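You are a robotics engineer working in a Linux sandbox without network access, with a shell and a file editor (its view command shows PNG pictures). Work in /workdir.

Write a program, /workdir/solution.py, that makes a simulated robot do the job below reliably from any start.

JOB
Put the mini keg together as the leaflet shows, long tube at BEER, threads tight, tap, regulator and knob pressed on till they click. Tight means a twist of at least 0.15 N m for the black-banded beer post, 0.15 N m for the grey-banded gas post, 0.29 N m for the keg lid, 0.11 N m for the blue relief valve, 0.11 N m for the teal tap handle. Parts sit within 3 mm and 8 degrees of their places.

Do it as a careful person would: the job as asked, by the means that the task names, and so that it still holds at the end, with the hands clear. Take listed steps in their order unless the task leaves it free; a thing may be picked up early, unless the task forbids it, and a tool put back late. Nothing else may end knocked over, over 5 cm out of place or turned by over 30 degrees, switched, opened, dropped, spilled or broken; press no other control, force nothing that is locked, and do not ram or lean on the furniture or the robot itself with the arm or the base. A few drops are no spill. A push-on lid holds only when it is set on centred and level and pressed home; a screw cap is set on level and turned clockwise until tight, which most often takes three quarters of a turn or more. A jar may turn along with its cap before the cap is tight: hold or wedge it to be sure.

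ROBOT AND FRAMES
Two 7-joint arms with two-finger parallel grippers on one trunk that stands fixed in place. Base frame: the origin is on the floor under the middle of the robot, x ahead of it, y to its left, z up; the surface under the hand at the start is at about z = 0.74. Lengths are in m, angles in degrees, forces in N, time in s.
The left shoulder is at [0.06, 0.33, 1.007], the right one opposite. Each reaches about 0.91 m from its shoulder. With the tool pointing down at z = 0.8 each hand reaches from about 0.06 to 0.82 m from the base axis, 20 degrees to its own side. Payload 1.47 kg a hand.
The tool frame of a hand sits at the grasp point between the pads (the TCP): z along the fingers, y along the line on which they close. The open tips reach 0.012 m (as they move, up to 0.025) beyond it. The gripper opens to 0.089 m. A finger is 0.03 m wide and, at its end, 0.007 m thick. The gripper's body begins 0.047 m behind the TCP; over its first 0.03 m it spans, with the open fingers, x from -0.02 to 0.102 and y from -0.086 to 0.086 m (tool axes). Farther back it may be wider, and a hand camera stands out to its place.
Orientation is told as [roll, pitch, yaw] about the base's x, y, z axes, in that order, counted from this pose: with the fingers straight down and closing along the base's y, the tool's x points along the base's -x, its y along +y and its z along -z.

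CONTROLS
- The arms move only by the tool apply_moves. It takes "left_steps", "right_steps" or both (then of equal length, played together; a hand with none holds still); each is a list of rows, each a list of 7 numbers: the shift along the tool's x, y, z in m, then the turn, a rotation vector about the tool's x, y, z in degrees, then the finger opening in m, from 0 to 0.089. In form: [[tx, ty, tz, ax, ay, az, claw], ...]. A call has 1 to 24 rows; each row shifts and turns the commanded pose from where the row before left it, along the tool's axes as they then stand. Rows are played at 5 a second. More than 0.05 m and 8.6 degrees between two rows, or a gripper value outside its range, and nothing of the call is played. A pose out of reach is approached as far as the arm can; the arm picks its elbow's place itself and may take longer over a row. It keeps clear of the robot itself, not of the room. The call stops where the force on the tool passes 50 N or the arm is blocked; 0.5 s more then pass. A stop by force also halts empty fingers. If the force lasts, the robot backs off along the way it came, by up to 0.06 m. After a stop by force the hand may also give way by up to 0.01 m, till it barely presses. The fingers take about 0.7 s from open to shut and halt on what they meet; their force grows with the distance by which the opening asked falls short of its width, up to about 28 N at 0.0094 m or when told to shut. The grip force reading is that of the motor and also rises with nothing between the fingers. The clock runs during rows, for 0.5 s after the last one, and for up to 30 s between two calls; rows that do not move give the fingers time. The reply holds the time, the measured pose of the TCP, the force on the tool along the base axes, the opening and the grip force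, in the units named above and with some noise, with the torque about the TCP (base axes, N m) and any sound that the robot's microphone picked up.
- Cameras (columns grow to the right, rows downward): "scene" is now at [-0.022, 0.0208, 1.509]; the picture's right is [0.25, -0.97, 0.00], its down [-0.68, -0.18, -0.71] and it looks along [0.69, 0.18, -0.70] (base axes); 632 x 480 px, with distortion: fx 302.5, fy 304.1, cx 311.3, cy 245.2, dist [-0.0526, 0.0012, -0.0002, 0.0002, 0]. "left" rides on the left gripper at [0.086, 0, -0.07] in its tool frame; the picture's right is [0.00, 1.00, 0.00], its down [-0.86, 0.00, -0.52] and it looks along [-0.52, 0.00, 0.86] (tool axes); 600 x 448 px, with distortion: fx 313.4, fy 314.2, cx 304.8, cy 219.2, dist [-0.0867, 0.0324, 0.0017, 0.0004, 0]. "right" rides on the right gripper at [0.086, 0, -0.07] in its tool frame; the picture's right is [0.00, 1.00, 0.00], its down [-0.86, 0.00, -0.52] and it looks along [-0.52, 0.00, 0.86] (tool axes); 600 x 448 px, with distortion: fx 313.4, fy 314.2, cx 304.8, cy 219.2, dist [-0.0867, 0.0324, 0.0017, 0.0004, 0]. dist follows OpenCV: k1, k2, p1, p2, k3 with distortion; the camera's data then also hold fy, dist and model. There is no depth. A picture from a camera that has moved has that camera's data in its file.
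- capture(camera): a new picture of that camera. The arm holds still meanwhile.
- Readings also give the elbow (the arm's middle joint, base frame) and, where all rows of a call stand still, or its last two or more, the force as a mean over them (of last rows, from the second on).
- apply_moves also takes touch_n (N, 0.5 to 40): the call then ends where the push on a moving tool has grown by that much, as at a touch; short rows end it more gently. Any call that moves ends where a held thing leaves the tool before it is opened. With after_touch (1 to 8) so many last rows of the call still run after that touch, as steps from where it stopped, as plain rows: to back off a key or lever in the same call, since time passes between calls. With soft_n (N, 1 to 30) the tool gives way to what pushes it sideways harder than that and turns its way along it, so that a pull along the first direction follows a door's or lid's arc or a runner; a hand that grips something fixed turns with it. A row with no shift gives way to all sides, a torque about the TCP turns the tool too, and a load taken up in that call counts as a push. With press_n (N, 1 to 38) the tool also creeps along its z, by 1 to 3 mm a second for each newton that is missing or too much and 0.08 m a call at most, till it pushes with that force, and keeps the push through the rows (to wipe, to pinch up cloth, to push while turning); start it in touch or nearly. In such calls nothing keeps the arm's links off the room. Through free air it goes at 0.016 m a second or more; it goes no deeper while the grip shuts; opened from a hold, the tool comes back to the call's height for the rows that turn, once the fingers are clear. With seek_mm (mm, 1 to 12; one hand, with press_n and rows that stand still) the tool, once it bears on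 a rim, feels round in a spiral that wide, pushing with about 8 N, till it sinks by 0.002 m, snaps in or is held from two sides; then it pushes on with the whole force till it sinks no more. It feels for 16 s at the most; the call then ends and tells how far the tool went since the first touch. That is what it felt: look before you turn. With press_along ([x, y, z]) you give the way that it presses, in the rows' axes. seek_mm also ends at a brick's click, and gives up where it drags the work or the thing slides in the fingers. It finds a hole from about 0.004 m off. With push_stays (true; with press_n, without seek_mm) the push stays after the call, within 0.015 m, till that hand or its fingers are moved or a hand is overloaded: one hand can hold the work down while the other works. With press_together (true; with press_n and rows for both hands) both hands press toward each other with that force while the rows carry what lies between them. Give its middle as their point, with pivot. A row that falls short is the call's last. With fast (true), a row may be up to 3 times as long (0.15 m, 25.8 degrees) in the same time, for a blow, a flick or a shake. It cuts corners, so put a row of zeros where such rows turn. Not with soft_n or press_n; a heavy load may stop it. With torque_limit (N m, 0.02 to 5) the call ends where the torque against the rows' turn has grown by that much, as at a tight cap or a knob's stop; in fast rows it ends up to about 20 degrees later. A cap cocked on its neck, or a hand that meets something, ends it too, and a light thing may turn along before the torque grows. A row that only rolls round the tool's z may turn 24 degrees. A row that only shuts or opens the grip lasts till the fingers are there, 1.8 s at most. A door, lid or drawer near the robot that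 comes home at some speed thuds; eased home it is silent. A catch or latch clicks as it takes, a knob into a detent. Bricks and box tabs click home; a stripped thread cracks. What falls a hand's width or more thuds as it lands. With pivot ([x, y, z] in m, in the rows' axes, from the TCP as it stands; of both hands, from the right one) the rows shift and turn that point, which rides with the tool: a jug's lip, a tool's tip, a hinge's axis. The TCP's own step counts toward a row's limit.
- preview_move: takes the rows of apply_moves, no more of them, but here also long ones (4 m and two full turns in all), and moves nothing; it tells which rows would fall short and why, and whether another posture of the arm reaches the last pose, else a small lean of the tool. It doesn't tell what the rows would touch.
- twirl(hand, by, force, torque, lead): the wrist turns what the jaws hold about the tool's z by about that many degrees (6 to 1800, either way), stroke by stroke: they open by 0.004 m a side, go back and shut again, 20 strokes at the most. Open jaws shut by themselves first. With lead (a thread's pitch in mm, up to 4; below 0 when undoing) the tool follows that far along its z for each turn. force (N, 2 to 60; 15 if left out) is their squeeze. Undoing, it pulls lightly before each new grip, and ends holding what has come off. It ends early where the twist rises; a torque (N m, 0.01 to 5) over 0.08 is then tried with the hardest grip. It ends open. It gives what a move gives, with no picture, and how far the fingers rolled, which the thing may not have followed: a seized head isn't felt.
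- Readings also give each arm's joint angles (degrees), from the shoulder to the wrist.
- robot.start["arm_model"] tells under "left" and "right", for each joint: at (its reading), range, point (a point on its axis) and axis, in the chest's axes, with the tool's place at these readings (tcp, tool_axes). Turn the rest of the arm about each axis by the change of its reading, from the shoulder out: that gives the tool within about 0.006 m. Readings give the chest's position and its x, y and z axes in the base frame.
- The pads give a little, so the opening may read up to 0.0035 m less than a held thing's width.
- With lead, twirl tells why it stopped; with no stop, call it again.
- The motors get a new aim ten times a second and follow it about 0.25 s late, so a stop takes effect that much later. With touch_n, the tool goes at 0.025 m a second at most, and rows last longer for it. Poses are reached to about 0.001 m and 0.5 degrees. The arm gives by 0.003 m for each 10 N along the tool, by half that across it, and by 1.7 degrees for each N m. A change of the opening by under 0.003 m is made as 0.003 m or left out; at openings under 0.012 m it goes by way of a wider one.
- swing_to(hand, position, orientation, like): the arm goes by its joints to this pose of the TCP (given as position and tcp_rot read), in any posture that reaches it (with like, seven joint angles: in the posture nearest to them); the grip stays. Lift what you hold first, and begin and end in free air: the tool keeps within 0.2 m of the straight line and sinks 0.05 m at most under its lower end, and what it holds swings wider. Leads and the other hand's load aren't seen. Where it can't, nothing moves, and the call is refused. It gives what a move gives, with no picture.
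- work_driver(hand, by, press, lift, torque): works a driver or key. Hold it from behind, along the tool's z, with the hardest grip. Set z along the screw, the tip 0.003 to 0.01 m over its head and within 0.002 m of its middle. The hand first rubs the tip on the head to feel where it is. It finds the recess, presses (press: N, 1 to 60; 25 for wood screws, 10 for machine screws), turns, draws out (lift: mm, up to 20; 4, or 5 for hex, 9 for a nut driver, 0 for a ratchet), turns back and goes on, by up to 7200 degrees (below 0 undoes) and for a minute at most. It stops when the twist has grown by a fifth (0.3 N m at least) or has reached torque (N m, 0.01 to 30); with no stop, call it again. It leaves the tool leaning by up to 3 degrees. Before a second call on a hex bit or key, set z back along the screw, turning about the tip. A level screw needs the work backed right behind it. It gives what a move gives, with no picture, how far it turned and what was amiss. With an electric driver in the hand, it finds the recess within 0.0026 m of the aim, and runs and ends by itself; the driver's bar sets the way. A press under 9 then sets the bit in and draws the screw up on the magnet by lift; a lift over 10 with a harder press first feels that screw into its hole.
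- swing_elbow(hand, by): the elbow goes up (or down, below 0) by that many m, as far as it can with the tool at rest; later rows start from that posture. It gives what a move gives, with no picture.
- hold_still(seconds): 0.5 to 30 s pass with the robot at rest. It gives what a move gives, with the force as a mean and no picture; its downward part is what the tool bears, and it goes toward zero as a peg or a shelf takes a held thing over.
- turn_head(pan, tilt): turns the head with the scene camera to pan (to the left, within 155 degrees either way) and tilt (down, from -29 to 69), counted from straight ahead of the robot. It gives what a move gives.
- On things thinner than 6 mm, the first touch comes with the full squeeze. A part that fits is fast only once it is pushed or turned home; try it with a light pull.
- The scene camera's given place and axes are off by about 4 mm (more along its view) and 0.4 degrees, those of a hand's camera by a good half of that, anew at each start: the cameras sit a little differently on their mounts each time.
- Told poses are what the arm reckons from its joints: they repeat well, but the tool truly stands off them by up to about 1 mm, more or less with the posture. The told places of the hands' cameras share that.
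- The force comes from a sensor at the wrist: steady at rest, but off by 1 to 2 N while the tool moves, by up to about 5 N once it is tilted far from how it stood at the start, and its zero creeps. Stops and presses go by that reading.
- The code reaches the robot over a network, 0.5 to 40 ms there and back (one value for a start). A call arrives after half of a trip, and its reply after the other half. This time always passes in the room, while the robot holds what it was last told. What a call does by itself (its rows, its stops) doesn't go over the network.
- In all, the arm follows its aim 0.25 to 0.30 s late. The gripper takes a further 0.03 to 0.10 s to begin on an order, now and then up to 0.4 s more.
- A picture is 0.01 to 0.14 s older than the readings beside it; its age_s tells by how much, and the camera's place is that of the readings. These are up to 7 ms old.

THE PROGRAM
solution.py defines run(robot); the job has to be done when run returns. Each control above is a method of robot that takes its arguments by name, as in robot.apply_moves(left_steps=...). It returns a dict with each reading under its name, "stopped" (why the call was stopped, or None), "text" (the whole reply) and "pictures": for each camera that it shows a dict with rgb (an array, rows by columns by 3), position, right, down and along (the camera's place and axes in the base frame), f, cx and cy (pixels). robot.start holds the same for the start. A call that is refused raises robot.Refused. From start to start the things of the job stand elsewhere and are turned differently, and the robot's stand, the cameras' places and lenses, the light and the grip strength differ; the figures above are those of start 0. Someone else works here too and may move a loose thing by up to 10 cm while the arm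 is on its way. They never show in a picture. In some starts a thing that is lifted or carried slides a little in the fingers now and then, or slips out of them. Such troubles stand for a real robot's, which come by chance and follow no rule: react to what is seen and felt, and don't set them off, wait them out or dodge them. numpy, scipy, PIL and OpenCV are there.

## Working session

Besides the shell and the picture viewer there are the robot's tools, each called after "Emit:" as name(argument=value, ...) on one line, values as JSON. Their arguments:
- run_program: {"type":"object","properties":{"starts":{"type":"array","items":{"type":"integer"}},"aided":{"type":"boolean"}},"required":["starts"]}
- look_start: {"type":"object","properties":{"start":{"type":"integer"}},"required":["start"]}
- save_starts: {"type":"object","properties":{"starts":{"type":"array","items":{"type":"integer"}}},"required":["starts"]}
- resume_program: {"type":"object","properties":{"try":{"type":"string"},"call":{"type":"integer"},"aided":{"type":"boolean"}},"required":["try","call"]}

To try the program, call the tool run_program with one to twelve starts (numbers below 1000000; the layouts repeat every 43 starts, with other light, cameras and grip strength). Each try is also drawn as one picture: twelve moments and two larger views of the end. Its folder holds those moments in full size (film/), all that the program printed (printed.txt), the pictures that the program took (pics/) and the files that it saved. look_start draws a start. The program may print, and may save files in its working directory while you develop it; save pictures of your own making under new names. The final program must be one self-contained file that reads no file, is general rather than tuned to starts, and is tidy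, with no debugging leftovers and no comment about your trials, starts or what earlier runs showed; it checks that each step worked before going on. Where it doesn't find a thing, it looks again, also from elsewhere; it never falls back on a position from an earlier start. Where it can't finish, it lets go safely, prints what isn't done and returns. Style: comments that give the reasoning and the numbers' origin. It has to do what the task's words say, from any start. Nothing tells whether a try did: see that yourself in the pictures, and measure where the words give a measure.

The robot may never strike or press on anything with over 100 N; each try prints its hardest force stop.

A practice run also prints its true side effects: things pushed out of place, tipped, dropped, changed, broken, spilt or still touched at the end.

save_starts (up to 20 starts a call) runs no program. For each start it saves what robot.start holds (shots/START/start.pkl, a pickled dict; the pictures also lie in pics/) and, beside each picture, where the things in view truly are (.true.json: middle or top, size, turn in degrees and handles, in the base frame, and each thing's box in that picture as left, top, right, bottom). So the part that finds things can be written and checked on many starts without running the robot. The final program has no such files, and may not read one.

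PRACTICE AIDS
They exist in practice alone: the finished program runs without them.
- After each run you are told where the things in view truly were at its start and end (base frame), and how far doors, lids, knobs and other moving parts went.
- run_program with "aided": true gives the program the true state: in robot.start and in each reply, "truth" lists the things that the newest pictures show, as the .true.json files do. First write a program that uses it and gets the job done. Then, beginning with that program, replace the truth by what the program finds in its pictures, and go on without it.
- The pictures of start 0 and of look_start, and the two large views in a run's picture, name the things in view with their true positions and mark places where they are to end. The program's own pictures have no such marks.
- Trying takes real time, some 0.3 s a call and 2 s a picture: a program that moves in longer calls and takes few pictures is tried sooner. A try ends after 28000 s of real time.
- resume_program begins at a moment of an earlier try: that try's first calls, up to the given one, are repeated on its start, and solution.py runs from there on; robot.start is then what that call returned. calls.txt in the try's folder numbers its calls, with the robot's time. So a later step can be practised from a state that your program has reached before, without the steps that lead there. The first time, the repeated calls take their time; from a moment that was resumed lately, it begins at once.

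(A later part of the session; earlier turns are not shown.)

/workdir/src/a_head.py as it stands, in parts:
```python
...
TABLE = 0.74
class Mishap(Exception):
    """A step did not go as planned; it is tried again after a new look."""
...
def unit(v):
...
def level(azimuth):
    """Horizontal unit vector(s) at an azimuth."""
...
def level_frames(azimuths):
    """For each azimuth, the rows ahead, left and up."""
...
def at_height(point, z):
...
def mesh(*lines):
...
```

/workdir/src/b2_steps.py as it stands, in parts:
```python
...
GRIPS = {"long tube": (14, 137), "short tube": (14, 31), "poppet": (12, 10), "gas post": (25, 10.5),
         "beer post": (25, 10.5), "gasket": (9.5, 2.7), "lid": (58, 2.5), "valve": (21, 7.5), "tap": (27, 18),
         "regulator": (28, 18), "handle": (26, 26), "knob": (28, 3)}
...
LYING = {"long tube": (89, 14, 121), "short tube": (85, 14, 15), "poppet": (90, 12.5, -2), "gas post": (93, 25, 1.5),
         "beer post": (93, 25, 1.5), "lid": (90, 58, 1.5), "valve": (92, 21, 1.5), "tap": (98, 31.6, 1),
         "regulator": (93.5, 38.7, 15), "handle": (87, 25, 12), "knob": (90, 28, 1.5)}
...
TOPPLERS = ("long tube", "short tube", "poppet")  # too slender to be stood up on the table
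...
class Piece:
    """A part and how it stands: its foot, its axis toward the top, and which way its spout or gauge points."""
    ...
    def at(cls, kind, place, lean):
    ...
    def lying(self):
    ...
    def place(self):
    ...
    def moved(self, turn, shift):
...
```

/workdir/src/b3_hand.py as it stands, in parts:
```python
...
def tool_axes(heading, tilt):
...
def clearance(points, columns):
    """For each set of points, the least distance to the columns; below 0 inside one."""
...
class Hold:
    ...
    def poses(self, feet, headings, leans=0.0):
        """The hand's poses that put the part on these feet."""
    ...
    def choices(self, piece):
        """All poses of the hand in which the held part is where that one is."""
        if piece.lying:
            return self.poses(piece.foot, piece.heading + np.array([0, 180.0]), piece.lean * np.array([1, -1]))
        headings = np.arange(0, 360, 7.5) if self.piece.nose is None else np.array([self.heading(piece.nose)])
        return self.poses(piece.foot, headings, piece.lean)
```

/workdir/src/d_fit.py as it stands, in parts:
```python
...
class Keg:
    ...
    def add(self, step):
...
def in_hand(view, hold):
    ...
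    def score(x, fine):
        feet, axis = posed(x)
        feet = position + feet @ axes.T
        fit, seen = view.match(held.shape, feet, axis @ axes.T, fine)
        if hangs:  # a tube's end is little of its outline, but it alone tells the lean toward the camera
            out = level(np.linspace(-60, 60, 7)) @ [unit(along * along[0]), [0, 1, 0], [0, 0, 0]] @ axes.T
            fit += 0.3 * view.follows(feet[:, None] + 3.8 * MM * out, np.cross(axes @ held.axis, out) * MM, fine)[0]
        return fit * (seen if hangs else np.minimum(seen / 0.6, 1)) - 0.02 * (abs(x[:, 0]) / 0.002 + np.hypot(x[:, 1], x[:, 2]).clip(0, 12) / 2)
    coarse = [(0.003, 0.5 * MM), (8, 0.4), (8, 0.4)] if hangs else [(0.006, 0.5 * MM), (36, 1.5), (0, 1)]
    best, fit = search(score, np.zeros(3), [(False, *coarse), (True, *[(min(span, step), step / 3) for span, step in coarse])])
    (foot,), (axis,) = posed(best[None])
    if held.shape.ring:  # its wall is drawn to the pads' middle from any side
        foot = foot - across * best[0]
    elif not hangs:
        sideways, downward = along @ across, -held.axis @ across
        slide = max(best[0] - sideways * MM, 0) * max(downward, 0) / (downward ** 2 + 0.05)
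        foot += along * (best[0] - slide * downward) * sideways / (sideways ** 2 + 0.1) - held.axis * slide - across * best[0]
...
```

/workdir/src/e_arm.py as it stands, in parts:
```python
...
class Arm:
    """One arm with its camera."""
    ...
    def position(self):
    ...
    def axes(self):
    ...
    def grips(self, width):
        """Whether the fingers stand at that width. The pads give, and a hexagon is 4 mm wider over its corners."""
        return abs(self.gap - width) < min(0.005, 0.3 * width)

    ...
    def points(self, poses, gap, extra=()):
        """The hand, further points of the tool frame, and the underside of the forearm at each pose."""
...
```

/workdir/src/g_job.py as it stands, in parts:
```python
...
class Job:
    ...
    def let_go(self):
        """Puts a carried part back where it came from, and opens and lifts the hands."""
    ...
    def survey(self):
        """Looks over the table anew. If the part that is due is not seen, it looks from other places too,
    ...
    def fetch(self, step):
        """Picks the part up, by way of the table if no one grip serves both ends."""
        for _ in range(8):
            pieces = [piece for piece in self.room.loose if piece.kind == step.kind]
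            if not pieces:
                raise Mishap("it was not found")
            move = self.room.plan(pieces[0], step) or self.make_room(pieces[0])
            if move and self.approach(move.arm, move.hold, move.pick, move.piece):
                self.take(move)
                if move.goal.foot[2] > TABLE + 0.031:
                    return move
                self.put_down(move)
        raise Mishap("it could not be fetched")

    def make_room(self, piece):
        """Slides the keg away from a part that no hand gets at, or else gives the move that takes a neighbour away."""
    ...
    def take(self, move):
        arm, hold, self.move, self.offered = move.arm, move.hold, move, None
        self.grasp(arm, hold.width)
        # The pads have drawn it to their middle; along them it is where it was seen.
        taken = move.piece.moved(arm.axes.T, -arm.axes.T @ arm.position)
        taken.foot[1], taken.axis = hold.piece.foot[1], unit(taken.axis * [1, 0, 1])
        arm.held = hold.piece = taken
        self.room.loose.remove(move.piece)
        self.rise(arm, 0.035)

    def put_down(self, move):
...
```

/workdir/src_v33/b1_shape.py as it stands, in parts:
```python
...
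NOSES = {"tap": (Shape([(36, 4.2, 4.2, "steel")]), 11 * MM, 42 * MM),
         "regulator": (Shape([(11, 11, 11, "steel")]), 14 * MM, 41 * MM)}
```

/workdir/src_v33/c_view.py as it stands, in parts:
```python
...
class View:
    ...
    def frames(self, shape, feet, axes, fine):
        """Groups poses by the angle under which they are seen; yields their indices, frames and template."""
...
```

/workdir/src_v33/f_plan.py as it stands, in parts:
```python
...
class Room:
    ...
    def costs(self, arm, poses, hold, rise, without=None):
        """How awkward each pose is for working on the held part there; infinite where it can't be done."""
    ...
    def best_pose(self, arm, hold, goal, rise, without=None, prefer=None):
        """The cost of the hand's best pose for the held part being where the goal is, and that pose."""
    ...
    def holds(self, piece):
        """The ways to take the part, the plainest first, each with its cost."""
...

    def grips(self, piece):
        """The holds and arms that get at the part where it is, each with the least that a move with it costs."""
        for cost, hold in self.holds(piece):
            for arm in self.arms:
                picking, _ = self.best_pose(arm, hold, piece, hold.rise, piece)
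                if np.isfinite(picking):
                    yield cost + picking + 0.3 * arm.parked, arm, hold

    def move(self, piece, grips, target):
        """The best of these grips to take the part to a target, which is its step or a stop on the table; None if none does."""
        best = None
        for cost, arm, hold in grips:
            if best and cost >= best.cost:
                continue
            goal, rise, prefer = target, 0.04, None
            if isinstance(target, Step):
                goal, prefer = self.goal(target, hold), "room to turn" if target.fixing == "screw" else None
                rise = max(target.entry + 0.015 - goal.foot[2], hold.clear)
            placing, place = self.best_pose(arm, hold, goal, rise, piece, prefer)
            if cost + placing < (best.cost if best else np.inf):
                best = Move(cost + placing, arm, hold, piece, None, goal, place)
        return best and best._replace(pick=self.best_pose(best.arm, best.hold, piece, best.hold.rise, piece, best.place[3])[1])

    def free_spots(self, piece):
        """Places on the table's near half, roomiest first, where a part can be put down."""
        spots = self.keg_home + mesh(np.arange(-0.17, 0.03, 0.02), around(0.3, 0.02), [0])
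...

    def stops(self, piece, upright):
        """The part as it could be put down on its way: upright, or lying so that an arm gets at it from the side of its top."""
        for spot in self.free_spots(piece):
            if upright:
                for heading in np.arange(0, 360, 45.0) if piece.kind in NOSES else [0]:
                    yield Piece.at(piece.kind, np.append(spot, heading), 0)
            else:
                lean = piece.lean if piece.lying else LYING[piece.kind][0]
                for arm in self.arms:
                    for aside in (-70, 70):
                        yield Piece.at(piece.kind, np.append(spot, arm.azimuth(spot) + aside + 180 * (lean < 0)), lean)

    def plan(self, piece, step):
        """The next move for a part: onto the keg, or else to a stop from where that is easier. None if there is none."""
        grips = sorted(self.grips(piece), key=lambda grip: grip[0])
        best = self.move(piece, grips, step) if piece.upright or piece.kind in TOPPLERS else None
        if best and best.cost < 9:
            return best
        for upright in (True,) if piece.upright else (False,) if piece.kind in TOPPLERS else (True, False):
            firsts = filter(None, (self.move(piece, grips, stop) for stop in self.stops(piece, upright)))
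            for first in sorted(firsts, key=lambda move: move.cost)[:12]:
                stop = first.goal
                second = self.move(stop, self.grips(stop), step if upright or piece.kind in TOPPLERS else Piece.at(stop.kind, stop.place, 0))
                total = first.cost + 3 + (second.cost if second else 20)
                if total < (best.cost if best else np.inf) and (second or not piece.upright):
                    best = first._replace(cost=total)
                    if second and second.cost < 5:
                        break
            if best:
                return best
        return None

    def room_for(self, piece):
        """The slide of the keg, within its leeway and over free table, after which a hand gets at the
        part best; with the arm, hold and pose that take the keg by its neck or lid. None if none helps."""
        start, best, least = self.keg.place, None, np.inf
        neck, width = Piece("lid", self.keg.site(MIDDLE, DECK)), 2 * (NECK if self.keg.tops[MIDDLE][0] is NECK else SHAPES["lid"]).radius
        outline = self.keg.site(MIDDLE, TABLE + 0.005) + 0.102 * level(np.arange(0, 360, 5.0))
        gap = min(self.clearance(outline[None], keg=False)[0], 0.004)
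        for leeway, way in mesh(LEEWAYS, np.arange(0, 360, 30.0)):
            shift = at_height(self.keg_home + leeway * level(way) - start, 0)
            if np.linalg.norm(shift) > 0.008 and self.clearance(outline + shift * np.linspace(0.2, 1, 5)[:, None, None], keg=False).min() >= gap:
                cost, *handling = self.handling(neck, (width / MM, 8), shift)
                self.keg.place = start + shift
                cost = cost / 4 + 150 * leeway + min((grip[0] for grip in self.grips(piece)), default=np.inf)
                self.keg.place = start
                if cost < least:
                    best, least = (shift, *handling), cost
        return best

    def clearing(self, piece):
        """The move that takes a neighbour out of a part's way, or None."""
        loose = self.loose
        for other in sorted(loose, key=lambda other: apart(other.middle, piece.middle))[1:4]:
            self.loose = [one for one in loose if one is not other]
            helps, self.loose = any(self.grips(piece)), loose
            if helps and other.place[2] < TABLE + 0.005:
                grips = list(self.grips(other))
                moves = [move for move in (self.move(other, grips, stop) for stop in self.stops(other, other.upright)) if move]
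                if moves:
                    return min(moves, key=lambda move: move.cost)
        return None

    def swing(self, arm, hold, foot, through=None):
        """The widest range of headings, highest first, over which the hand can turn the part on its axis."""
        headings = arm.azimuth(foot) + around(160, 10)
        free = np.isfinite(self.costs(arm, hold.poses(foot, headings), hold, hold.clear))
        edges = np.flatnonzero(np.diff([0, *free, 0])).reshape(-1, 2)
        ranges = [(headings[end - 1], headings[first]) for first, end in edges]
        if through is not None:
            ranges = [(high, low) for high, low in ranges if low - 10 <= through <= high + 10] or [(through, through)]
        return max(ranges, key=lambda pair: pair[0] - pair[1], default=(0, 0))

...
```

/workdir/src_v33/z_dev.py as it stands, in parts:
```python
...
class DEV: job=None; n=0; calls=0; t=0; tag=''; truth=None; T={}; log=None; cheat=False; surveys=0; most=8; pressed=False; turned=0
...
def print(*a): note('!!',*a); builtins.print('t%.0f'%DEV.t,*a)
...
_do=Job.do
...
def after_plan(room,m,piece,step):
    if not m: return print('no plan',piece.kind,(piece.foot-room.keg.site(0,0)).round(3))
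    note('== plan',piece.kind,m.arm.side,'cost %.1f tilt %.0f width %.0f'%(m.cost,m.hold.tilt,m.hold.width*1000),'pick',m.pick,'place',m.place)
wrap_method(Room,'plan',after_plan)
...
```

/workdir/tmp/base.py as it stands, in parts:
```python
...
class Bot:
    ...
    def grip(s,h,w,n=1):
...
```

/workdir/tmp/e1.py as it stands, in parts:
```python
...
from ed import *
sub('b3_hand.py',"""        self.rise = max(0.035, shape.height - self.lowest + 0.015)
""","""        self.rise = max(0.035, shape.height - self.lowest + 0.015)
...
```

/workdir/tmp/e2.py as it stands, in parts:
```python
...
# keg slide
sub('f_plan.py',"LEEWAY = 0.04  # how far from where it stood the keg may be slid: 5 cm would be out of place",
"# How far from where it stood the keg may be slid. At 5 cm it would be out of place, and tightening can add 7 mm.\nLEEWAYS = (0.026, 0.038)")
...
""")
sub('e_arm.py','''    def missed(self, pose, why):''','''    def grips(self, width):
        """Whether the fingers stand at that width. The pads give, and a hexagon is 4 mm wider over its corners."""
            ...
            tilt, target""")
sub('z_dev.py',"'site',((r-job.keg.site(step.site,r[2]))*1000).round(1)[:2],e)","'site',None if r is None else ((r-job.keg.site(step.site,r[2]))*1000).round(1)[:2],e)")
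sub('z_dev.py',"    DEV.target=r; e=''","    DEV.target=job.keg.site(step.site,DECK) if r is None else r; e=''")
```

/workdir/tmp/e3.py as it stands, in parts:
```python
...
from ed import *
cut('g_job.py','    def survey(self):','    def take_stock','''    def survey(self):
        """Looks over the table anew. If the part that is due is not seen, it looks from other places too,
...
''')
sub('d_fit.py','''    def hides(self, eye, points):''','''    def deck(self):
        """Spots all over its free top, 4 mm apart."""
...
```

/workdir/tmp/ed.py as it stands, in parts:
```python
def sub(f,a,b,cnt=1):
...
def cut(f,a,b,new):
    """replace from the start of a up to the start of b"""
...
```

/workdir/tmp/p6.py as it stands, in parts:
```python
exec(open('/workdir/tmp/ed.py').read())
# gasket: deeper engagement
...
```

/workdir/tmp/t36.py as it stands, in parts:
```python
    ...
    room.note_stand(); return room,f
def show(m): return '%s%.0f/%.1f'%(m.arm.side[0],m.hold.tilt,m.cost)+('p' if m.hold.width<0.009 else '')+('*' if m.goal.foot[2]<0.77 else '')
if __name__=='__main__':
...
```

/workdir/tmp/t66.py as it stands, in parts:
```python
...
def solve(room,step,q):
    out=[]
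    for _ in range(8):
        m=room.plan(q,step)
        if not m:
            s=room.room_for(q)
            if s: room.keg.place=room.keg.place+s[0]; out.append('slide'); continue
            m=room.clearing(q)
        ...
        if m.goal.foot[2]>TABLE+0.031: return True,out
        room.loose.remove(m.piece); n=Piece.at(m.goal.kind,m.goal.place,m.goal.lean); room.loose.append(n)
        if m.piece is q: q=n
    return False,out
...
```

```bash
cd /workdir && cp -r src src_v34 && python3 - <<'EOF'
exec(open('tmp/ed.py').read())
sub('b3_hand.py','''        return self.poses(piece.foot, headings, piece.lean)
''','''        return self.poses(piece.foot, headings, piece.lean)

    def draw_in(self, piece):
        """The pads draw the part to their middle; along them it stays where it was seen."""
        self.piece = Piece(piece.kind, np.array([piece.foot[0], self.piece.foot[1], piece.foot[2]]), unit(piece.axis * [1, 0, 1]), piece.nose)
        return self.piece


class Clutch(Hold):
    """A hold from any side, round that share of the part's length. The part turns in it as
    it will and may have any width, so it only serves to get the part out into the open."""
    tilt = 0.0

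    def __init__(self, piece, tilt, skew, share):
        super().__init__(piece.kind, tilt, (GRIPS[piece.kind][0], 1.2))
        axes, self.tilt, self.skew, self.width = tool_axes(piece.heading + skew, tilt), tilt, skew, None
        under = at_height(piece.foot + piece.axis * share * piece.shape.height, piece.place[2])
        if piece.lying:
            ahead, aside, _ = level_frames(np.array([piece.heading + skew]))[0] @ (piece.points() - under).T
            right, left = np.percentile(aside[abs(ahead) < 0.03], [0, 100])
            under += level(piece.heading + skew + 90) * (left + right) / 2
            self.opening, self.rise = left - right + 0.01, 2 * piece.shape.radius + 0.02
        self.piece = piece.moved(axes.T, self.piece.foot - axes.T @ under)

    def choices(self, piece):
        return self.poses(piece.foot, np.array([piece.heading + self.skew]))

    def draw_in(self, piece):
        return self.piece
''')
sub('e_arm.py','''        return abs(self.gap - width) < min(0.005, 0.3 * width)''','''        return self.gap > 0.003 if width is None else abs(self.gap - width) < min(0.005, 0.3 * width)''')
sub('e_arm.py','"""Whether the fingers stand at that width. The','"""Whether the fingers stand at that width, or on anything. The')
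cut('f_plan.py','    def grips(self, piece):','    def move(self','''    def clutches(self, piece):
        """The rough ways to take a fallen part, or the gasket from far off."""
        shares = (0.5, 0.12, 0.88) if piece.kind == "long tube" else (0.5,)
        for tilt, skew, share in mesh([0, -15, 15, 30, 45, 60], np.arange(0, 360, 15.0), shares) if piece.lying or piece.shape.ring else ():
            clutch = Clutch(piece, tilt, skew, share)
            if clutch.opening < 0.085:  # askew, the part is more likely to spring from the pads
                yield 6 + abs(tilt) / 30 + abs(np.sin(np.radians(2 * skew))), clutch

    def grips(self, piece, holds=None):
        """The holds and arms that get at the part where it is, cheapest first, each with the least that a move with it costs."""
        grips = [(cost + self.best_pose(arm, hold, piece, hold.rise, piece)[0] + 0.3 * arm.parked, arm, hold)
                 for cost, hold in holds or self.holds(piece) for arm in self.arms]
        return sorted((grip for grip in grips if np.isfinite(grip[0])), key=lambda grip: grip[0])

    def access(self, piece):
        """The least cost of getting at a part."""
        grips = self.grips(piece) or self.grips(piece, self.clutches(piece))
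        return grips[0][0] if grips else np.inf

''')
cut('f_plan.py','    def stops(self, piece, upright):','    def plan(self','''    def stops(self, piece, upright):
        """The part as it could be put down on its way: upright, or lying, best so that an arm gets at it from the side of its top."""
        lean = 0 if upright else piece.lean if piece.lying else LYING[piece.kind][0]
        for spot in self.free_spots(piece):
            headings = np.arange(0, 360, 45.0) if piece.kind in NOSES or lean else [0]
            for stop in (Piece.at(piece.kind, np.append(spot, heading), lean) for heading in headings):
                if self.clearance(stop.points()[None], piece)[0] > 0.004:
                    yield stop

    def aside(self, piece, grips):
        """The best of these grips to take the part, the same way up, out into the open; None if none does."""
        moves = (self.move(piece, grips, stop) for stop in self.stops(piece, piece.upright))
        return min(filter(None, moves), key=lambda move: move.cost, default=None)

''')
sub('f_plan.py','grips = sorted(self.grips(piece), key=lambda grip: grip[0])\n        best','grips = self.grips(piece)\n        best')
sub('f_plan.py','''                return best
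        return None

    def room_for''','''                return best
        return self.aside(piece, self.grips(piece, self.clutches(piece))[:12])

    def room_for''')
sub('f_plan.py','min((grip[0] for grip in self.grips(piece)), default=np.inf)','self.access(piece)')
cut('f_plan.py','            helps, self.loose = any','    def swing(','''            helps, self.loose = np.isfinite(self.access(piece)), loose
            move = helps and other.place[2] < TABLE + 0.005 and self.aside(other, self.grips(other))
            if move:
                return move
        return None

''')
cut('g_job.py','        # The pads have drawn it to their middle','        self.room.loose.remove(move.piece)','''        arm.held = hold.draw_in(move.piece.moved(arm.axes.T, -arm.axes.T @ arm.position))
''')
sub('g_job.py','''                self.put_down(move)
        raise''','''                self.put_down(move)
                if isinstance(move.hold, Clutch):
                    self.survey()
        raise''')
sub('z_dev.py','m.hold.width*1000','(m.hold.width or 0)*1000')
EOF
sed -i "s/('p' if m.hold.width<0.009 else '')/('C%.0f'%m.hold.skew if m.hold.width is None else 'p' if m.hold.width<0.009 else '')/" tmp/t36.py
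sed -i "s/n=Piece.at(m.goal.kind,m.goal.place,m.goal.lean);/n=Piece.at(m.goal.kind,m.goal.place+[0,0,0,np.random.uniform(-45,45)*(m.hold.width is None)],m.goal.lean);/" tmp/t66.py
(python3 tmp/t66.py l 30 35 81 94 96 132 142 146 150 164 > tmp/mc_a.txt 2>&1 & python3 tmp/t66.py l 171 173 246 257 258 264 270 285 290 > tmp/mc_b.txt 2>&1; wait); cat tmp/mc_a.txt tmp/mc_b.txt | cut -c1-220
```

```text
OK   30 st 3 poppet keg [0.55 0.05] at [-0.05   0.175] r 0.182 h 90 lean 90 l0/7.6C285* l-90/6.8* r55/2.5 2s
OK   35 st 3 gas post keg [0.55 0.05] at [0.245 0.341] r 0.420 h 0 lean 93 l15/6.8C0* r63/6.0* l0/0.8 3s
OK   81 st 1 beer post keg [0.6  0.05] at [ 0.123 -0.074] r 0.143 h -179 lean 93 slide r-15/7.4C90* r63/6.1* l-10/1.1 8s
OK   94 st 1 poppet keg [0.6  0.05] at [0.187 0.171] r 0.254 h 94 lean 90 l-15/9.1C90* l55/2.5 1s
OK   96 st 26 tap keg [0.65 0.  ] at [ 0.113 -0.068] r 0.131 h -128 lean 98 slide r45/11.5C195* r63/10.5* r-10/2.4 6s
OK   132 st 27 short tube keg [0.55 0.  ] at [0.222 0.195] r 0.295 h -5 lean 85 l-15/8.6C195* l-110/8.7* l60/3.7 2s
OK   142 st 0 long tube keg [0.6 0.1] at [-0.026  0.314] r 0.315 h 61 lean 89 l0/6.9C345* l144/10.0* r54/2.9 2s
OK   146 st 28 regulator keg [ 0.55 -0.1 ] at [ 0.165 -0.066] r 0.178 h -240 lean 94 slide r-15/8.2C90* r-94/8.4* l64/8.2* r5/1.0 13s
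OK   150 st 16 long tube keg [0.55 0.05] at [0.045 0.38 ] r 0.383 h -96 lean 89 l0/6.0C180* l-124/8.4* l54/3.5 2s
OK   164 st 17 long tube keg [0.55 0.1 ] at [0.032 0.349] r 0.350 h -114 lean 89 l0/6.0C180* l-114/8.7* r64/3.8 3s
OK   171 st 25 short tube keg [0.55 0.  ] at [0.17  0.134] r 0.216 h 82 lean 85 l-15/8.4C105* r60/5.0 1s
OK   173 st 26 long tube keg [0.65 0.  ] at [-0.046  0.209] r 0.215 h 87 lean 89 slide l0/8.5C300* l0/6.4C0* l0/6.0C0* l0/6.0C0* l149/11.3* r54/2.6 34s
OK   246 st 22 poppet keg [0.55 0.05] at [0.096 0.092] r 0.133 h -136 lean 90 slide l45/11.9C75* l55/5.7 10s
OK   257 st 24 tap keg [0.55 0.  ] at [ 0.127 -0.092] r 0.157 h -3 lean -98 slide r60/12.3C60* r63/11.5* l-10/1.8 8s
OK   258 st 16 gas post keg [0.55 0.05] at [0.225 0.445] r 0.499 h -43 lean 93 l-15/7.0C270* l63/6.0* l0/0.8 2s
OK   264 st 3 gas post keg [0.55 0.05] at [0.214 0.249] r 0.328 h 50 lean 93 l45/11.0C285* l58/11.8* l0/2.1 2s
OK   270 st 18 beer post keg [ 0.55 -0.05] at [0.015 0.149] r 0.150 h -117 lean 93 l-15/8.0C165* l58/7.1* r-10/1.5 2s
FAIL 285 st 23 long tube keg [0.55 0.  ] at [0.166 0.211] r 0.268 h 97 lean 89  20s
FAIL 290 st 8 beer post keg [0.6 0. ] at [ 0.176 -0.018] r 0.177 h -171 lean 93  4s
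```

```bash
cd /workdir && grep -h -B1 "left the tool" runs/02[4-9]*/log.txt runs/03*/log.txt | cut -c1-190 | grep -v "^--" | head -60
```

```text
#107 t173.2 l rise n2  0.6499 0.1699 0.9726 h-175.3 t-0.1 F0.1,5.2,-7.0  g19.5/24 q3=25 q7=-153 
#108 t174.3 l fly n24  0.6497 0.1656 1.0082 h-173.6 t-0.1 F0.7,0.1,0.3  g0.0/22 q3=25 q7=-151 row 3: the held thing left the tool
#133 t208.9 l rise n2  0.6441 0.1888 0.9679 h90.1 t-4.7 F0.9,-0.6,-14.3  g18.7/27 q3=8 q7=102 
#134 t209.6 l fly n7  0.6453 0.1897 1.0162 h90.1 t-5.2 F0.2,0.4,-0.4  g0.0/21 q3=8 q7=102 row 2: the held thing left the tool
#159 t243.7 l rise n2  0.6419 0.1948 0.9712 h82.3 t-5.0 F0.0,0.3,-14.4  g18.7/26 q3=28 q7=100 
#160 t244.4 l fly n8  0.6430 0.1954 0.9841 h82.4 t-4.9 F0.2,0.3,0.4  g0.0/22 q3=28 q7=100 row 1: the held thing left the tool
#187 t279.9 l rise n2  0.6395 0.2056 0.9735 h89.9 t-4.8 F0.2,1.7,-12.7  g18.7/27 q3=34 q7=108 
#188 t281.1 l fly n8  0.6416 0.1969 1.0080 h89.8 t-4.9 F0.2,0.1,0.4  g0.0/22 q3=34 q7=109 row 3: the held thing left the tool
#215 t316.6 l rise n2  0.6359 0.2257 0.9708 h89.9 t0.2 F1.0,-1.3,-15.8  g18.7/27 q3=40 q7=111 
#216 t317.8 l fly n8  0.6390 0.2152 1.0094 h89.9 t0.2 F0.3,0.2,0.4  g0.0/22 q3=39 q7=112 row 3: the held thing left the tool
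#243 t354.0 l rise n2  0.6302 0.2435 0.9657 h82.7 t-0.0 F-0.8,1.0,-14.0  g19.1/25 q3=10 q7=94 
#244 t355.0 l fly n10  0.6322 0.2429 1.0157 h82.7 t0.2 F0.1,0.4,0.0  g0.0/22 q3=10 q7=94 row 3: the held thing left the tool
#140 t229.7 l seat n1  0.6509 -0.1164 0.9437 h-87.5 t24.7 F-3.2,1.2,-3.5  g23.9/28 q3=29 q7=-54 
#141 t231.1 l rise n2  0.6518 -0.1164 0.9831 h-87.1 t25.1 F-0.9,0.8,-0.4  g0.0/23 q3=29 q7=-53 row 2: the held thing left the tool
#315 t432.5 r rise n2  0.7908 -0.3602 0.8043 h15.1 t10.1 F-0.6,0.3,-0.7  g56.8/23 q3=4 q7=-19 
#316 t435.2 r fly n19  0.7181 -0.2065 0.9962 h43.8 t9.9 F-0.5,0.0,0.1  g0.0/19 q3=12 q7=-33 row 11: the held thing left the tool heard: thud
#424 t677.8 r take n1  0.5740 -0.2861 0.7840 h88.2 t-0.0 F-0.2,-0.2,0.6  g27.7/27 q3=-2 q7=-84 
#425 t679.0 r rise n2  0.5741 -0.2858 0.8190 h88.2 t0.0 F-0.2,-0.2,0.5  g0.0/18 q3=-1 q7=-84 row 2: the held thing left the tool
#384 t498.2 r rise n2  0.5702 -0.2871 0.8011 h22.5 t-0.3 F0.7,-0.6,-0.9  g55.3/2 q3=2 q7=-17 
#385 t498.7 r fly n15  0.5710 -0.2872 0.8110 h22.5 t-0.2 F0.1,-0.3,-0.2  g0.0/19 q3=2 q7=-17 row 1: the held thing left the tool
#89 t166.2 r rise n2  0.5224 -0.2813 0.8047 h97.6 t54.9 F-0.3,-2.2,-1.0  g58.0/28 q3=-5 q7=-147  stops so far: 1, the hardest at 50 N
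#90 t167.9 r fly n24  0.5221 -0.2812 0.9146 h97.6 t55.0 F0.2,-2.3,0.5  g0.0/21 q3=-6 q7=-137 row 4: the held thing left the tool stops so far: 1, the hardest at 50 N
#119 t238.7 l grasp n1  0.7097 0.0478 0.7655 h136.3 t0.0 F-0.1,-0.5,-0.7  g13.2/28 q3=36 q7=172 
#120 t240.0 l rise n2  0.7096 0.0473 0.8003 h136.3 t0.0 F-0.1,-0.5,-1.0  g0.0/22 q3=36 q7=171 row 2: the held thing left the tool
#340 t624.5 r rise n2  0.4409 -0.2554 0.8025 h44.9 t-4.9 F0.0,0.3,-1.0  g58.0/28 q3=17 q7=-28 
#341 t626.1 r fly n16  0.4413 -0.2567 0.9917 h45.0 t-4.9 F0.6,0.7,0.2  g0.0/3 q3=18 q7=-36 row 6: the held thing left the tool heard: thud
#212 t394.9 l press n8 press_=10.0 0.6004 0.0510 0.9277 h-29.7 t0.5 F-2.8,1.7,9.3 T-0.26,0.10,-0.05 g53.2/9 q3=5 q7=-1 
#213 t396.2 l press n2  0.6007 0.0520 0.9286 h-29.7 t0.5 F-0.4,0.5,0.8 T-0.07,-0.06,0.00 g49.7/0 q3=5 q7=-1 row 2: the held thing left the tool
#251 t489.8 l press n2  0.5046 0.0950 0.9369 h-29.7 t0.2 F-0.6,-0.9,5.0 T0.05,-0.07,0.05 g52.8/5 q3=10 q7=-1 
#252 t490.6 l rise n2  0.5038 0.0955 0.9645 h-29.7 t0.1 F-0.7,-0.1,0.5  g50.4/0 q3=10 q7=-1 row 2: the held thing left the tool
#293 t568.5 l press n2  0.5054 0.0946 0.9365 h-22.5 t-0.0 F0.4,0.1,4.3 T0.08,-0.01,0.04 g51.9/3 q3=40 q7=11 
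#294 t569.5 l rise n2  0.5041 0.0951 0.9634 h-22.5 t-0.1 F-0.4,-0.1,0.3  g50.8/0 q3=40 q7=10 row 2: the held thing left the tool
#338 t652.2 l press n2  0.5038 0.0944 0.9292 h-30.0 t0.0 F-1.6,-0.4,4.6 T0.03,0.01,0.04 g47.6/0 q3=57 q7=8 
#339 t653.0 l rise n2  0.5043 0.0951 0.9571 h-29.9 t0.1 F0.1,-0.2,0.3  g50.8/0 q3=58 q7=6 row 2: the held thing left the tool
#210 t396.7 l swing_elbow n0 by=0.3 0.3403 0.5799 1.1006 h29.9 t0.0 F0.0,0.7,-0.7  g4.4/25 q3=-26 q7=-3 
#211 t398.7 l fly n19  0.4038 0.3436 1.1006 h16.6 t9.0 F0.2,0.6,-0.1  g0.0/22 q3=-1 q7=17 row 7: the held thing left the tool heard: thud, thud
#191 t355.1 l descend n10 touch_=5.0 0.6343 0.4255 0.7673 h-29.9 t0.2 F0.2,0.3,0.2  g22.7/0 q3=-5 q7=-42 
#192 t356.5 l grasp n1  0.6345 0.4256 0.7692 h-29.9 t0.2 F0.3,0.4,0.9  g0.0/22 q3=-5 q7=-42 row 1: the held thing left the tool
#230 t425.2 l press n8 press_=10.0 0.5489 0.0008 0.9362 h-30.1 t-0.1 F-5.4,1.1,9.2 T0.00,0.18,-0.04 g51.8/4 q3=11 q7=7 
#231 t427.0 l press n2  0.5492 0.0027 0.9353 h-29.9 t0.1 F-0.4,-0.4,1.4 T-0.03,0.04,0.01 g53.3/6 q3=11 q7=7 row 2: the held thing left the tool
#232 t427.9 l rise n2  0.5491 0.0021 0.9658 h-29.9 t0.2 F0.2,0.0,0.0  g50.0/0 q3=11 q7=7 row 2: the held thing left the tool
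#467 t866.4 r rise n2  0.7374 -0.2501 0.8263 h75.1 t0.2 F-0.7,-0.5,0.4  g25.2/28 q3=-15 q7=-75 
#468 t868.5 r fly n17  0.6886 -0.2549 1.0719 h75.1 t0.2 F-1.0,-0.8,0.7  g0.0/23 q3=-14 q7=-72 row 8: the held thing left the tool heard: thud
#243 t468.3 l press n8 press_=10.0 0.6505 0.0971 0.9359 h-90.0 t0.1 F-4.2,1.5,9.0 T0.08,0.27,0.03 g52.6/5 q3=10 q7=-65 
#244 t469.7 l press n2  0.6503 0.0984 0.9315 h-90.1 t0.0 F0.3,0.0,0.0 T-0.01,0.03,-0.01 g50.7/0 q3=10 q7=-65 row 2: the held thing left the tool
#245 t470.3 l rise n2  0.6498 0.0982 0.9439 h-90.1 t0.1 F0.2,0.1,0.4  g50.7/0 q3=10 q7=-66 row 1: the held thing left the tool
#95 t178.2 l grasp n1  0.6105 0.2472 0.7951 h-29.8 t-0.2 F0.3,0.0,-0.1  g12.0/28 q3=-27 q7=-34 
#96 t179.2 l rise n2  0.6109 0.2477 0.8306 h-29.8 t-0.1 F-0.6,0.3,-0.1  g0.0/23 q3=-28 q7=-33 row 2: the held thing left the tool
#232 t436.6 l rise n2  0.3791 -0.1037 0.8011 h-7.6 t-0.0 F-0.1,-0.1,-1.3  g57.6/28 q3=0 q7=46 
#233 t437.9 l fly n14  0.3790 -0.1042 0.9455 h-7.6 t0.2 F0.3,-0.2,-0.6  g0.0/20 q3=1 q7=46 row 4: the held thing left the tool
#198 t369.9 l press n2  0.6487 -0.0006 0.9282 h-30.2 t0.3 F-1.0,-2.4,4.7 T0.07,-0.01,-0.02 g51.7/2 q3=25 q7=7 
#199 t370.9 l rise n2  0.6488 0.0009 0.9540 h-30.1 t0.0 F0.3,0.3,-0.3  g50.3/0 q3=25 q7=6 row 2: the held thing left the tool
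#226 t426.1 r press n2  0.6496 -0.0009 0.9287 h-30.2 t0.2 F-1.7,-2.7,5.2 T0.05,-0.06,-0.02 g51.7/2 q3=-3 q7=58 
#227 t427.0 r rise n2  0.6490 -0.0001 0.9533 h-30.0 t-0.1 F-0.1,0.1,-0.3  g50.8/0 q3=-3 q7=58 row 2: the held thing left the tool
#231 t445.7 r press n2  0.5235 0.0017 0.9315 h120.3 t19.9 F-1.7,-0.2,7.2 T0.01,-0.14,0.04 g51.9/2 q3=-7 q7=-104 
#232 t447.1 r press n2  0.5244 0.0004 0.9319 h119.8 t19.9 F1.0,-0.1,2.7 T0.03,-0.19,0.00 g53.1/6 q3=-8 q7=-103 row 2: the held thing left the tool
#233 t447.9 r rise n2  0.5240 0.0004 0.9618 h119.8 t19.9 F-0.7,-0.1,0.7  g50.8/0 q3=-7 q7=-102 row 2: the held thing left the tool
#269 t512.5 r press n2  0.5226 0.0012 0.9386 h119.9 t20.0 F-2.0,0.1,5.6 T-0.06,-0.08,-0.01 g51.3/1 q3=-5 q7=-102 
#270 t513.3 r rise n2  0.5231 -0.0001 0.9654 h119.8 t20.1 F-0.5,-0.7,1.5  g50.8/0 q3=-5 q7=-101 row 2: the held thing left the tool
#201 t378.9 l press n2  0.5989 0.0004 0.9295 h-90.0 t-0.0 F-3.3,0.3,5.6 T0.01,-0.07,0.02 g52.5/3 q3=-0 q7=-58 
```

```bash
cd /workdir && python3 - <<'EOF'
exec(open('tmp/ed.py').read())
cut('f_plan.py','    def plan(self, piece, step):','    def room_for','''    def plan(self, piece, step):
        """The next move for a part: onto the keg, or else to a stop from where that is easier. None if there is none."""
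        grips = self.grips(piece)
        best = self.move(piece, grips, step) if piece.upright or piece.kind in TOPPLERS else None
        if best and best.cost < 9:
            return best
        for upright in (True,) if piece.upright else (False,) if piece.kind in TOPPLERS else (True, False):
            best = self.detour(piece, grips, upright, step, best)
            if best:
                return best
        return self.detour(piece, self.grips(piece, self.clutches(piece))[:12], piece.upright, step)

    def detour(self, piece, grips, upright, step, best=None):
        """The move to the stop from which the part goes on most easily, unless the best one so far is better."""
        firsts = filter(None, (self.move(piece, grips, stop) for stop in self.stops(piece, upright)))
        for first in sorted(firsts, key=lambda move: move.cost)[:12 if upright else None]:
            stop = first.goal
            second = self.move(stop, self.grips(stop), step if upright or piece.kind in TOPPLERS else Piece.at(stop.kind, stop.place, 0))
            total = first.cost + 3 + (second.cost if second else 20)
            if total < (best.cost if best else np.inf) and (second or not piece.upright):
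                best = first._replace(cost=total)
                if second and second.cost < 5:
                    break
        return best

''')
cut('f_plan.py','    def aside(self, piece, grips):','    def plan(self','')
cut('f_plan.py','            helps, self.loose = np.isfinite','    def swing(','''            helps, self.loose = np.isfinite(self.access(piece)), loose
            if helps and other.place[2] < TABLE + 0.005:
                grips = self.grips(other)
                moves = list(filter(None, (self.move(other, grips, stop) for stop in self.stops(other, other.upright))))
                if moves:
                    return min(moves, key=lambda move: move.cost)
        return None

''')
sub('f_plan.py','upright, or lying, best so that an arm gets at it from the side of its top."""','upright or lying."""')
sub('d_fit.py','(36, 1.5)','(48, 1.5)')
EOF
cat > tmp/x2.py <<'EOF'

# ---- drop bench
DEV.rng=np.random.default_rng(); DEV.drop=None; DEV.dropped=set(); DEV.failed=[]
_take=Job.take
def take(job,move):
    n=len(job.steps)
    if move.piece.kind in DROPS and n not in DEV.dropped:
        DEV.dropped.add(n); DEV.drop=int(DEV.rng.choice([2,3,4,5,6,7,8,9,10,12,14]))
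    _take(job,move)
Job.take=take
_send=Arm.send
def send(arm,frames,claws=None,**o):
    if DEV.drop is not None and arm.held:
        k=min(DEV.drop,len(frames)); DEV.drop-=len(frames)
        if DEV.drop<=0 or o.get('touch_n') or len(frames)>6 and arm.position[2]>0.9:
            DEV.drop=None; kind=arm.held.kind; arm.held=None
            fr=frames[:k]+[frames[min(k,len(frames)-1)]]*2
            _send(arm,fr,[0.0]*k+[arm.gap+0.005]*2,free=True)
            print('DROP',kind,arm.position.round(2)); raise Mishap('dropped')
    return _send(arm,frames,claws,**o)
Arm.send=send
def do(job,step):
    DEV.turned=0; DEV.pressed=False; DEV.surveys=0; DEV.most=3; t0=DEV.t
    if step.site in DEV.failed: return print('SKIP',step.kind)
    try:
        _do(job,step)
        if len(job.steps) in DEV.dropped: print('OK',step.kind,'%.0fs'%(DEV.t-t0))
    except (Mishap,RuntimeError) as e:
        print('FAILED',step.kind,e); job.let_go()
        if step.kind not in('gasket','valve','handle','knob'): DEV.failed.append(step.site)
    if len(job.steps)<=LAST: raise RuntimeError('dev stop')
Job.do=do
EOF
(cat tmp/x2.py; echo "DROPS=set(SHAPES)-set(TOPPLERS); LAST=0") > tmp/x2b.py; (cat tmp/x2.py; echo "DROPS=set(TOPPLERS); LAST=10") > tmp/x2a.py
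(python3 tmp/t66.py l 30 35 81 94 96 132 142 146 150 164 > tmp/mc_a.txt 2>&1 & python3 tmp/t66.py l 171 173 246 257 258 264 270 285 290 > tmp/mc_b.txt 2>&1; wait); cat tmp/mc_a.txt tmp/mc_b.txt | cut -c1-220; sh tmp/build.sh dev False tmp/x2b.py
```

```text
OK   30 st 3 poppet keg [0.55 0.05] at [-0.05   0.175] r 0.182 h 90 lean 90 l0/13.2C285* l65/3.9 2s
OK   35 st 3 gas post keg [0.55 0.05] at [0.245 0.341] r 0.420 h 0 lean 93 l15/13.6C0* l-93/8.3* r63/7.8* l0/0.8 3s
OK   81 st 1 beer post keg [0.6  0.05] at [ 0.123 -0.074] r 0.143 h -179 lean 93 slide r-15/13.6C90* r63/8.0* l-10/1.1 8s
OK   94 st 1 poppet keg [0.6  0.05] at [0.187 0.171] r 0.254 h 94 lean 90 l-15/14.7C90* l55/3.2 1s
OK   96 st 26 tap keg [0.65 0.  ] at [ 0.113 -0.068] r 0.131 h -128 lean 98 slide r45/18.3C195* r63/7.7* r-10/2.4 6s
OK   132 st 27 short tube keg [0.55 0.  ] at [0.222 0.195] r 0.295 h -5 lean 85 l-15/15.7C195* l55/4.4 1s
OK   142 st 0 long tube keg [0.6 0.1] at [-0.026  0.314] r 0.315 h 61 lean 89 l0/12.9C345* r54/2.8 2s
OK   146 st 28 regulator keg [ 0.55 -0.1 ] at [ 0.165 -0.066] r 0.178 h -240 lean 94 slide r-15/14.7C90* l64/7.0* r5/1.0 12s
OK   150 st 16 long tube keg [0.55 0.05] at [0.045 0.38 ] r 0.383 h -96 lean 89 l0/13.1C180* l54/2.6 2s
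OK   164 st 17 long tube keg [0.55 0.1 ] at [0.032 0.349] r 0.350 h -114 lean 89 l0/12.8C180* r64/3.5 2s
OK   171 st 25 short tube keg [0.55 0.  ] at [0.17  0.134] r 0.216 h 82 lean 85 l-15/15.9C105* r50/5.0 1s
OK   173 st 26 long tube keg [0.65 0.  ] at [-0.046  0.209] r 0.215 h 87 lean 89 slide l0/15.9C300* l-34/13.0* l64/2.8 28s
OK   246 st 22 poppet keg [0.55 0.05] at [0.096 0.092] r 0.133 h -136 lean 90 slide l45/17.5C75* l55/2.6 10s
OK   257 st 24 tap keg [0.55 0.  ] at [ 0.127 -0.092] r 0.157 h -3 lean -98 slide r60/35.3C60* r63/9.8* l-10/1.8 8s
OK   258 st 16 gas post keg [0.55 0.05] at [0.225 0.445] r 0.499 h -43 lean 93 l-15/12.3C270* l63/6.0* l0/0.8 2s
OK   264 st 3 gas post keg [0.55 0.05] at [0.214 0.249] r 0.328 h 50 lean 93 l45/16.6C285* l63/9.7* l0/2.1 2s
OK   270 st 18 beer post keg [ 0.55 -0.05] at [0.015 0.149] r 0.150 h -117 lean 93 l-15/14.8C165* l63/6.6* r-10/1.5 2s
FAIL 285 st 23 long tube keg [0.55 0.  ] at [0.166 0.211] r 0.268 h 97 lean 89  21s
FAIL 290 st 8 beer post keg [0.6 0. ] at [ 0.176 -0.018] r 0.177 h -171 lean 93  5s
2223 solution.py
```

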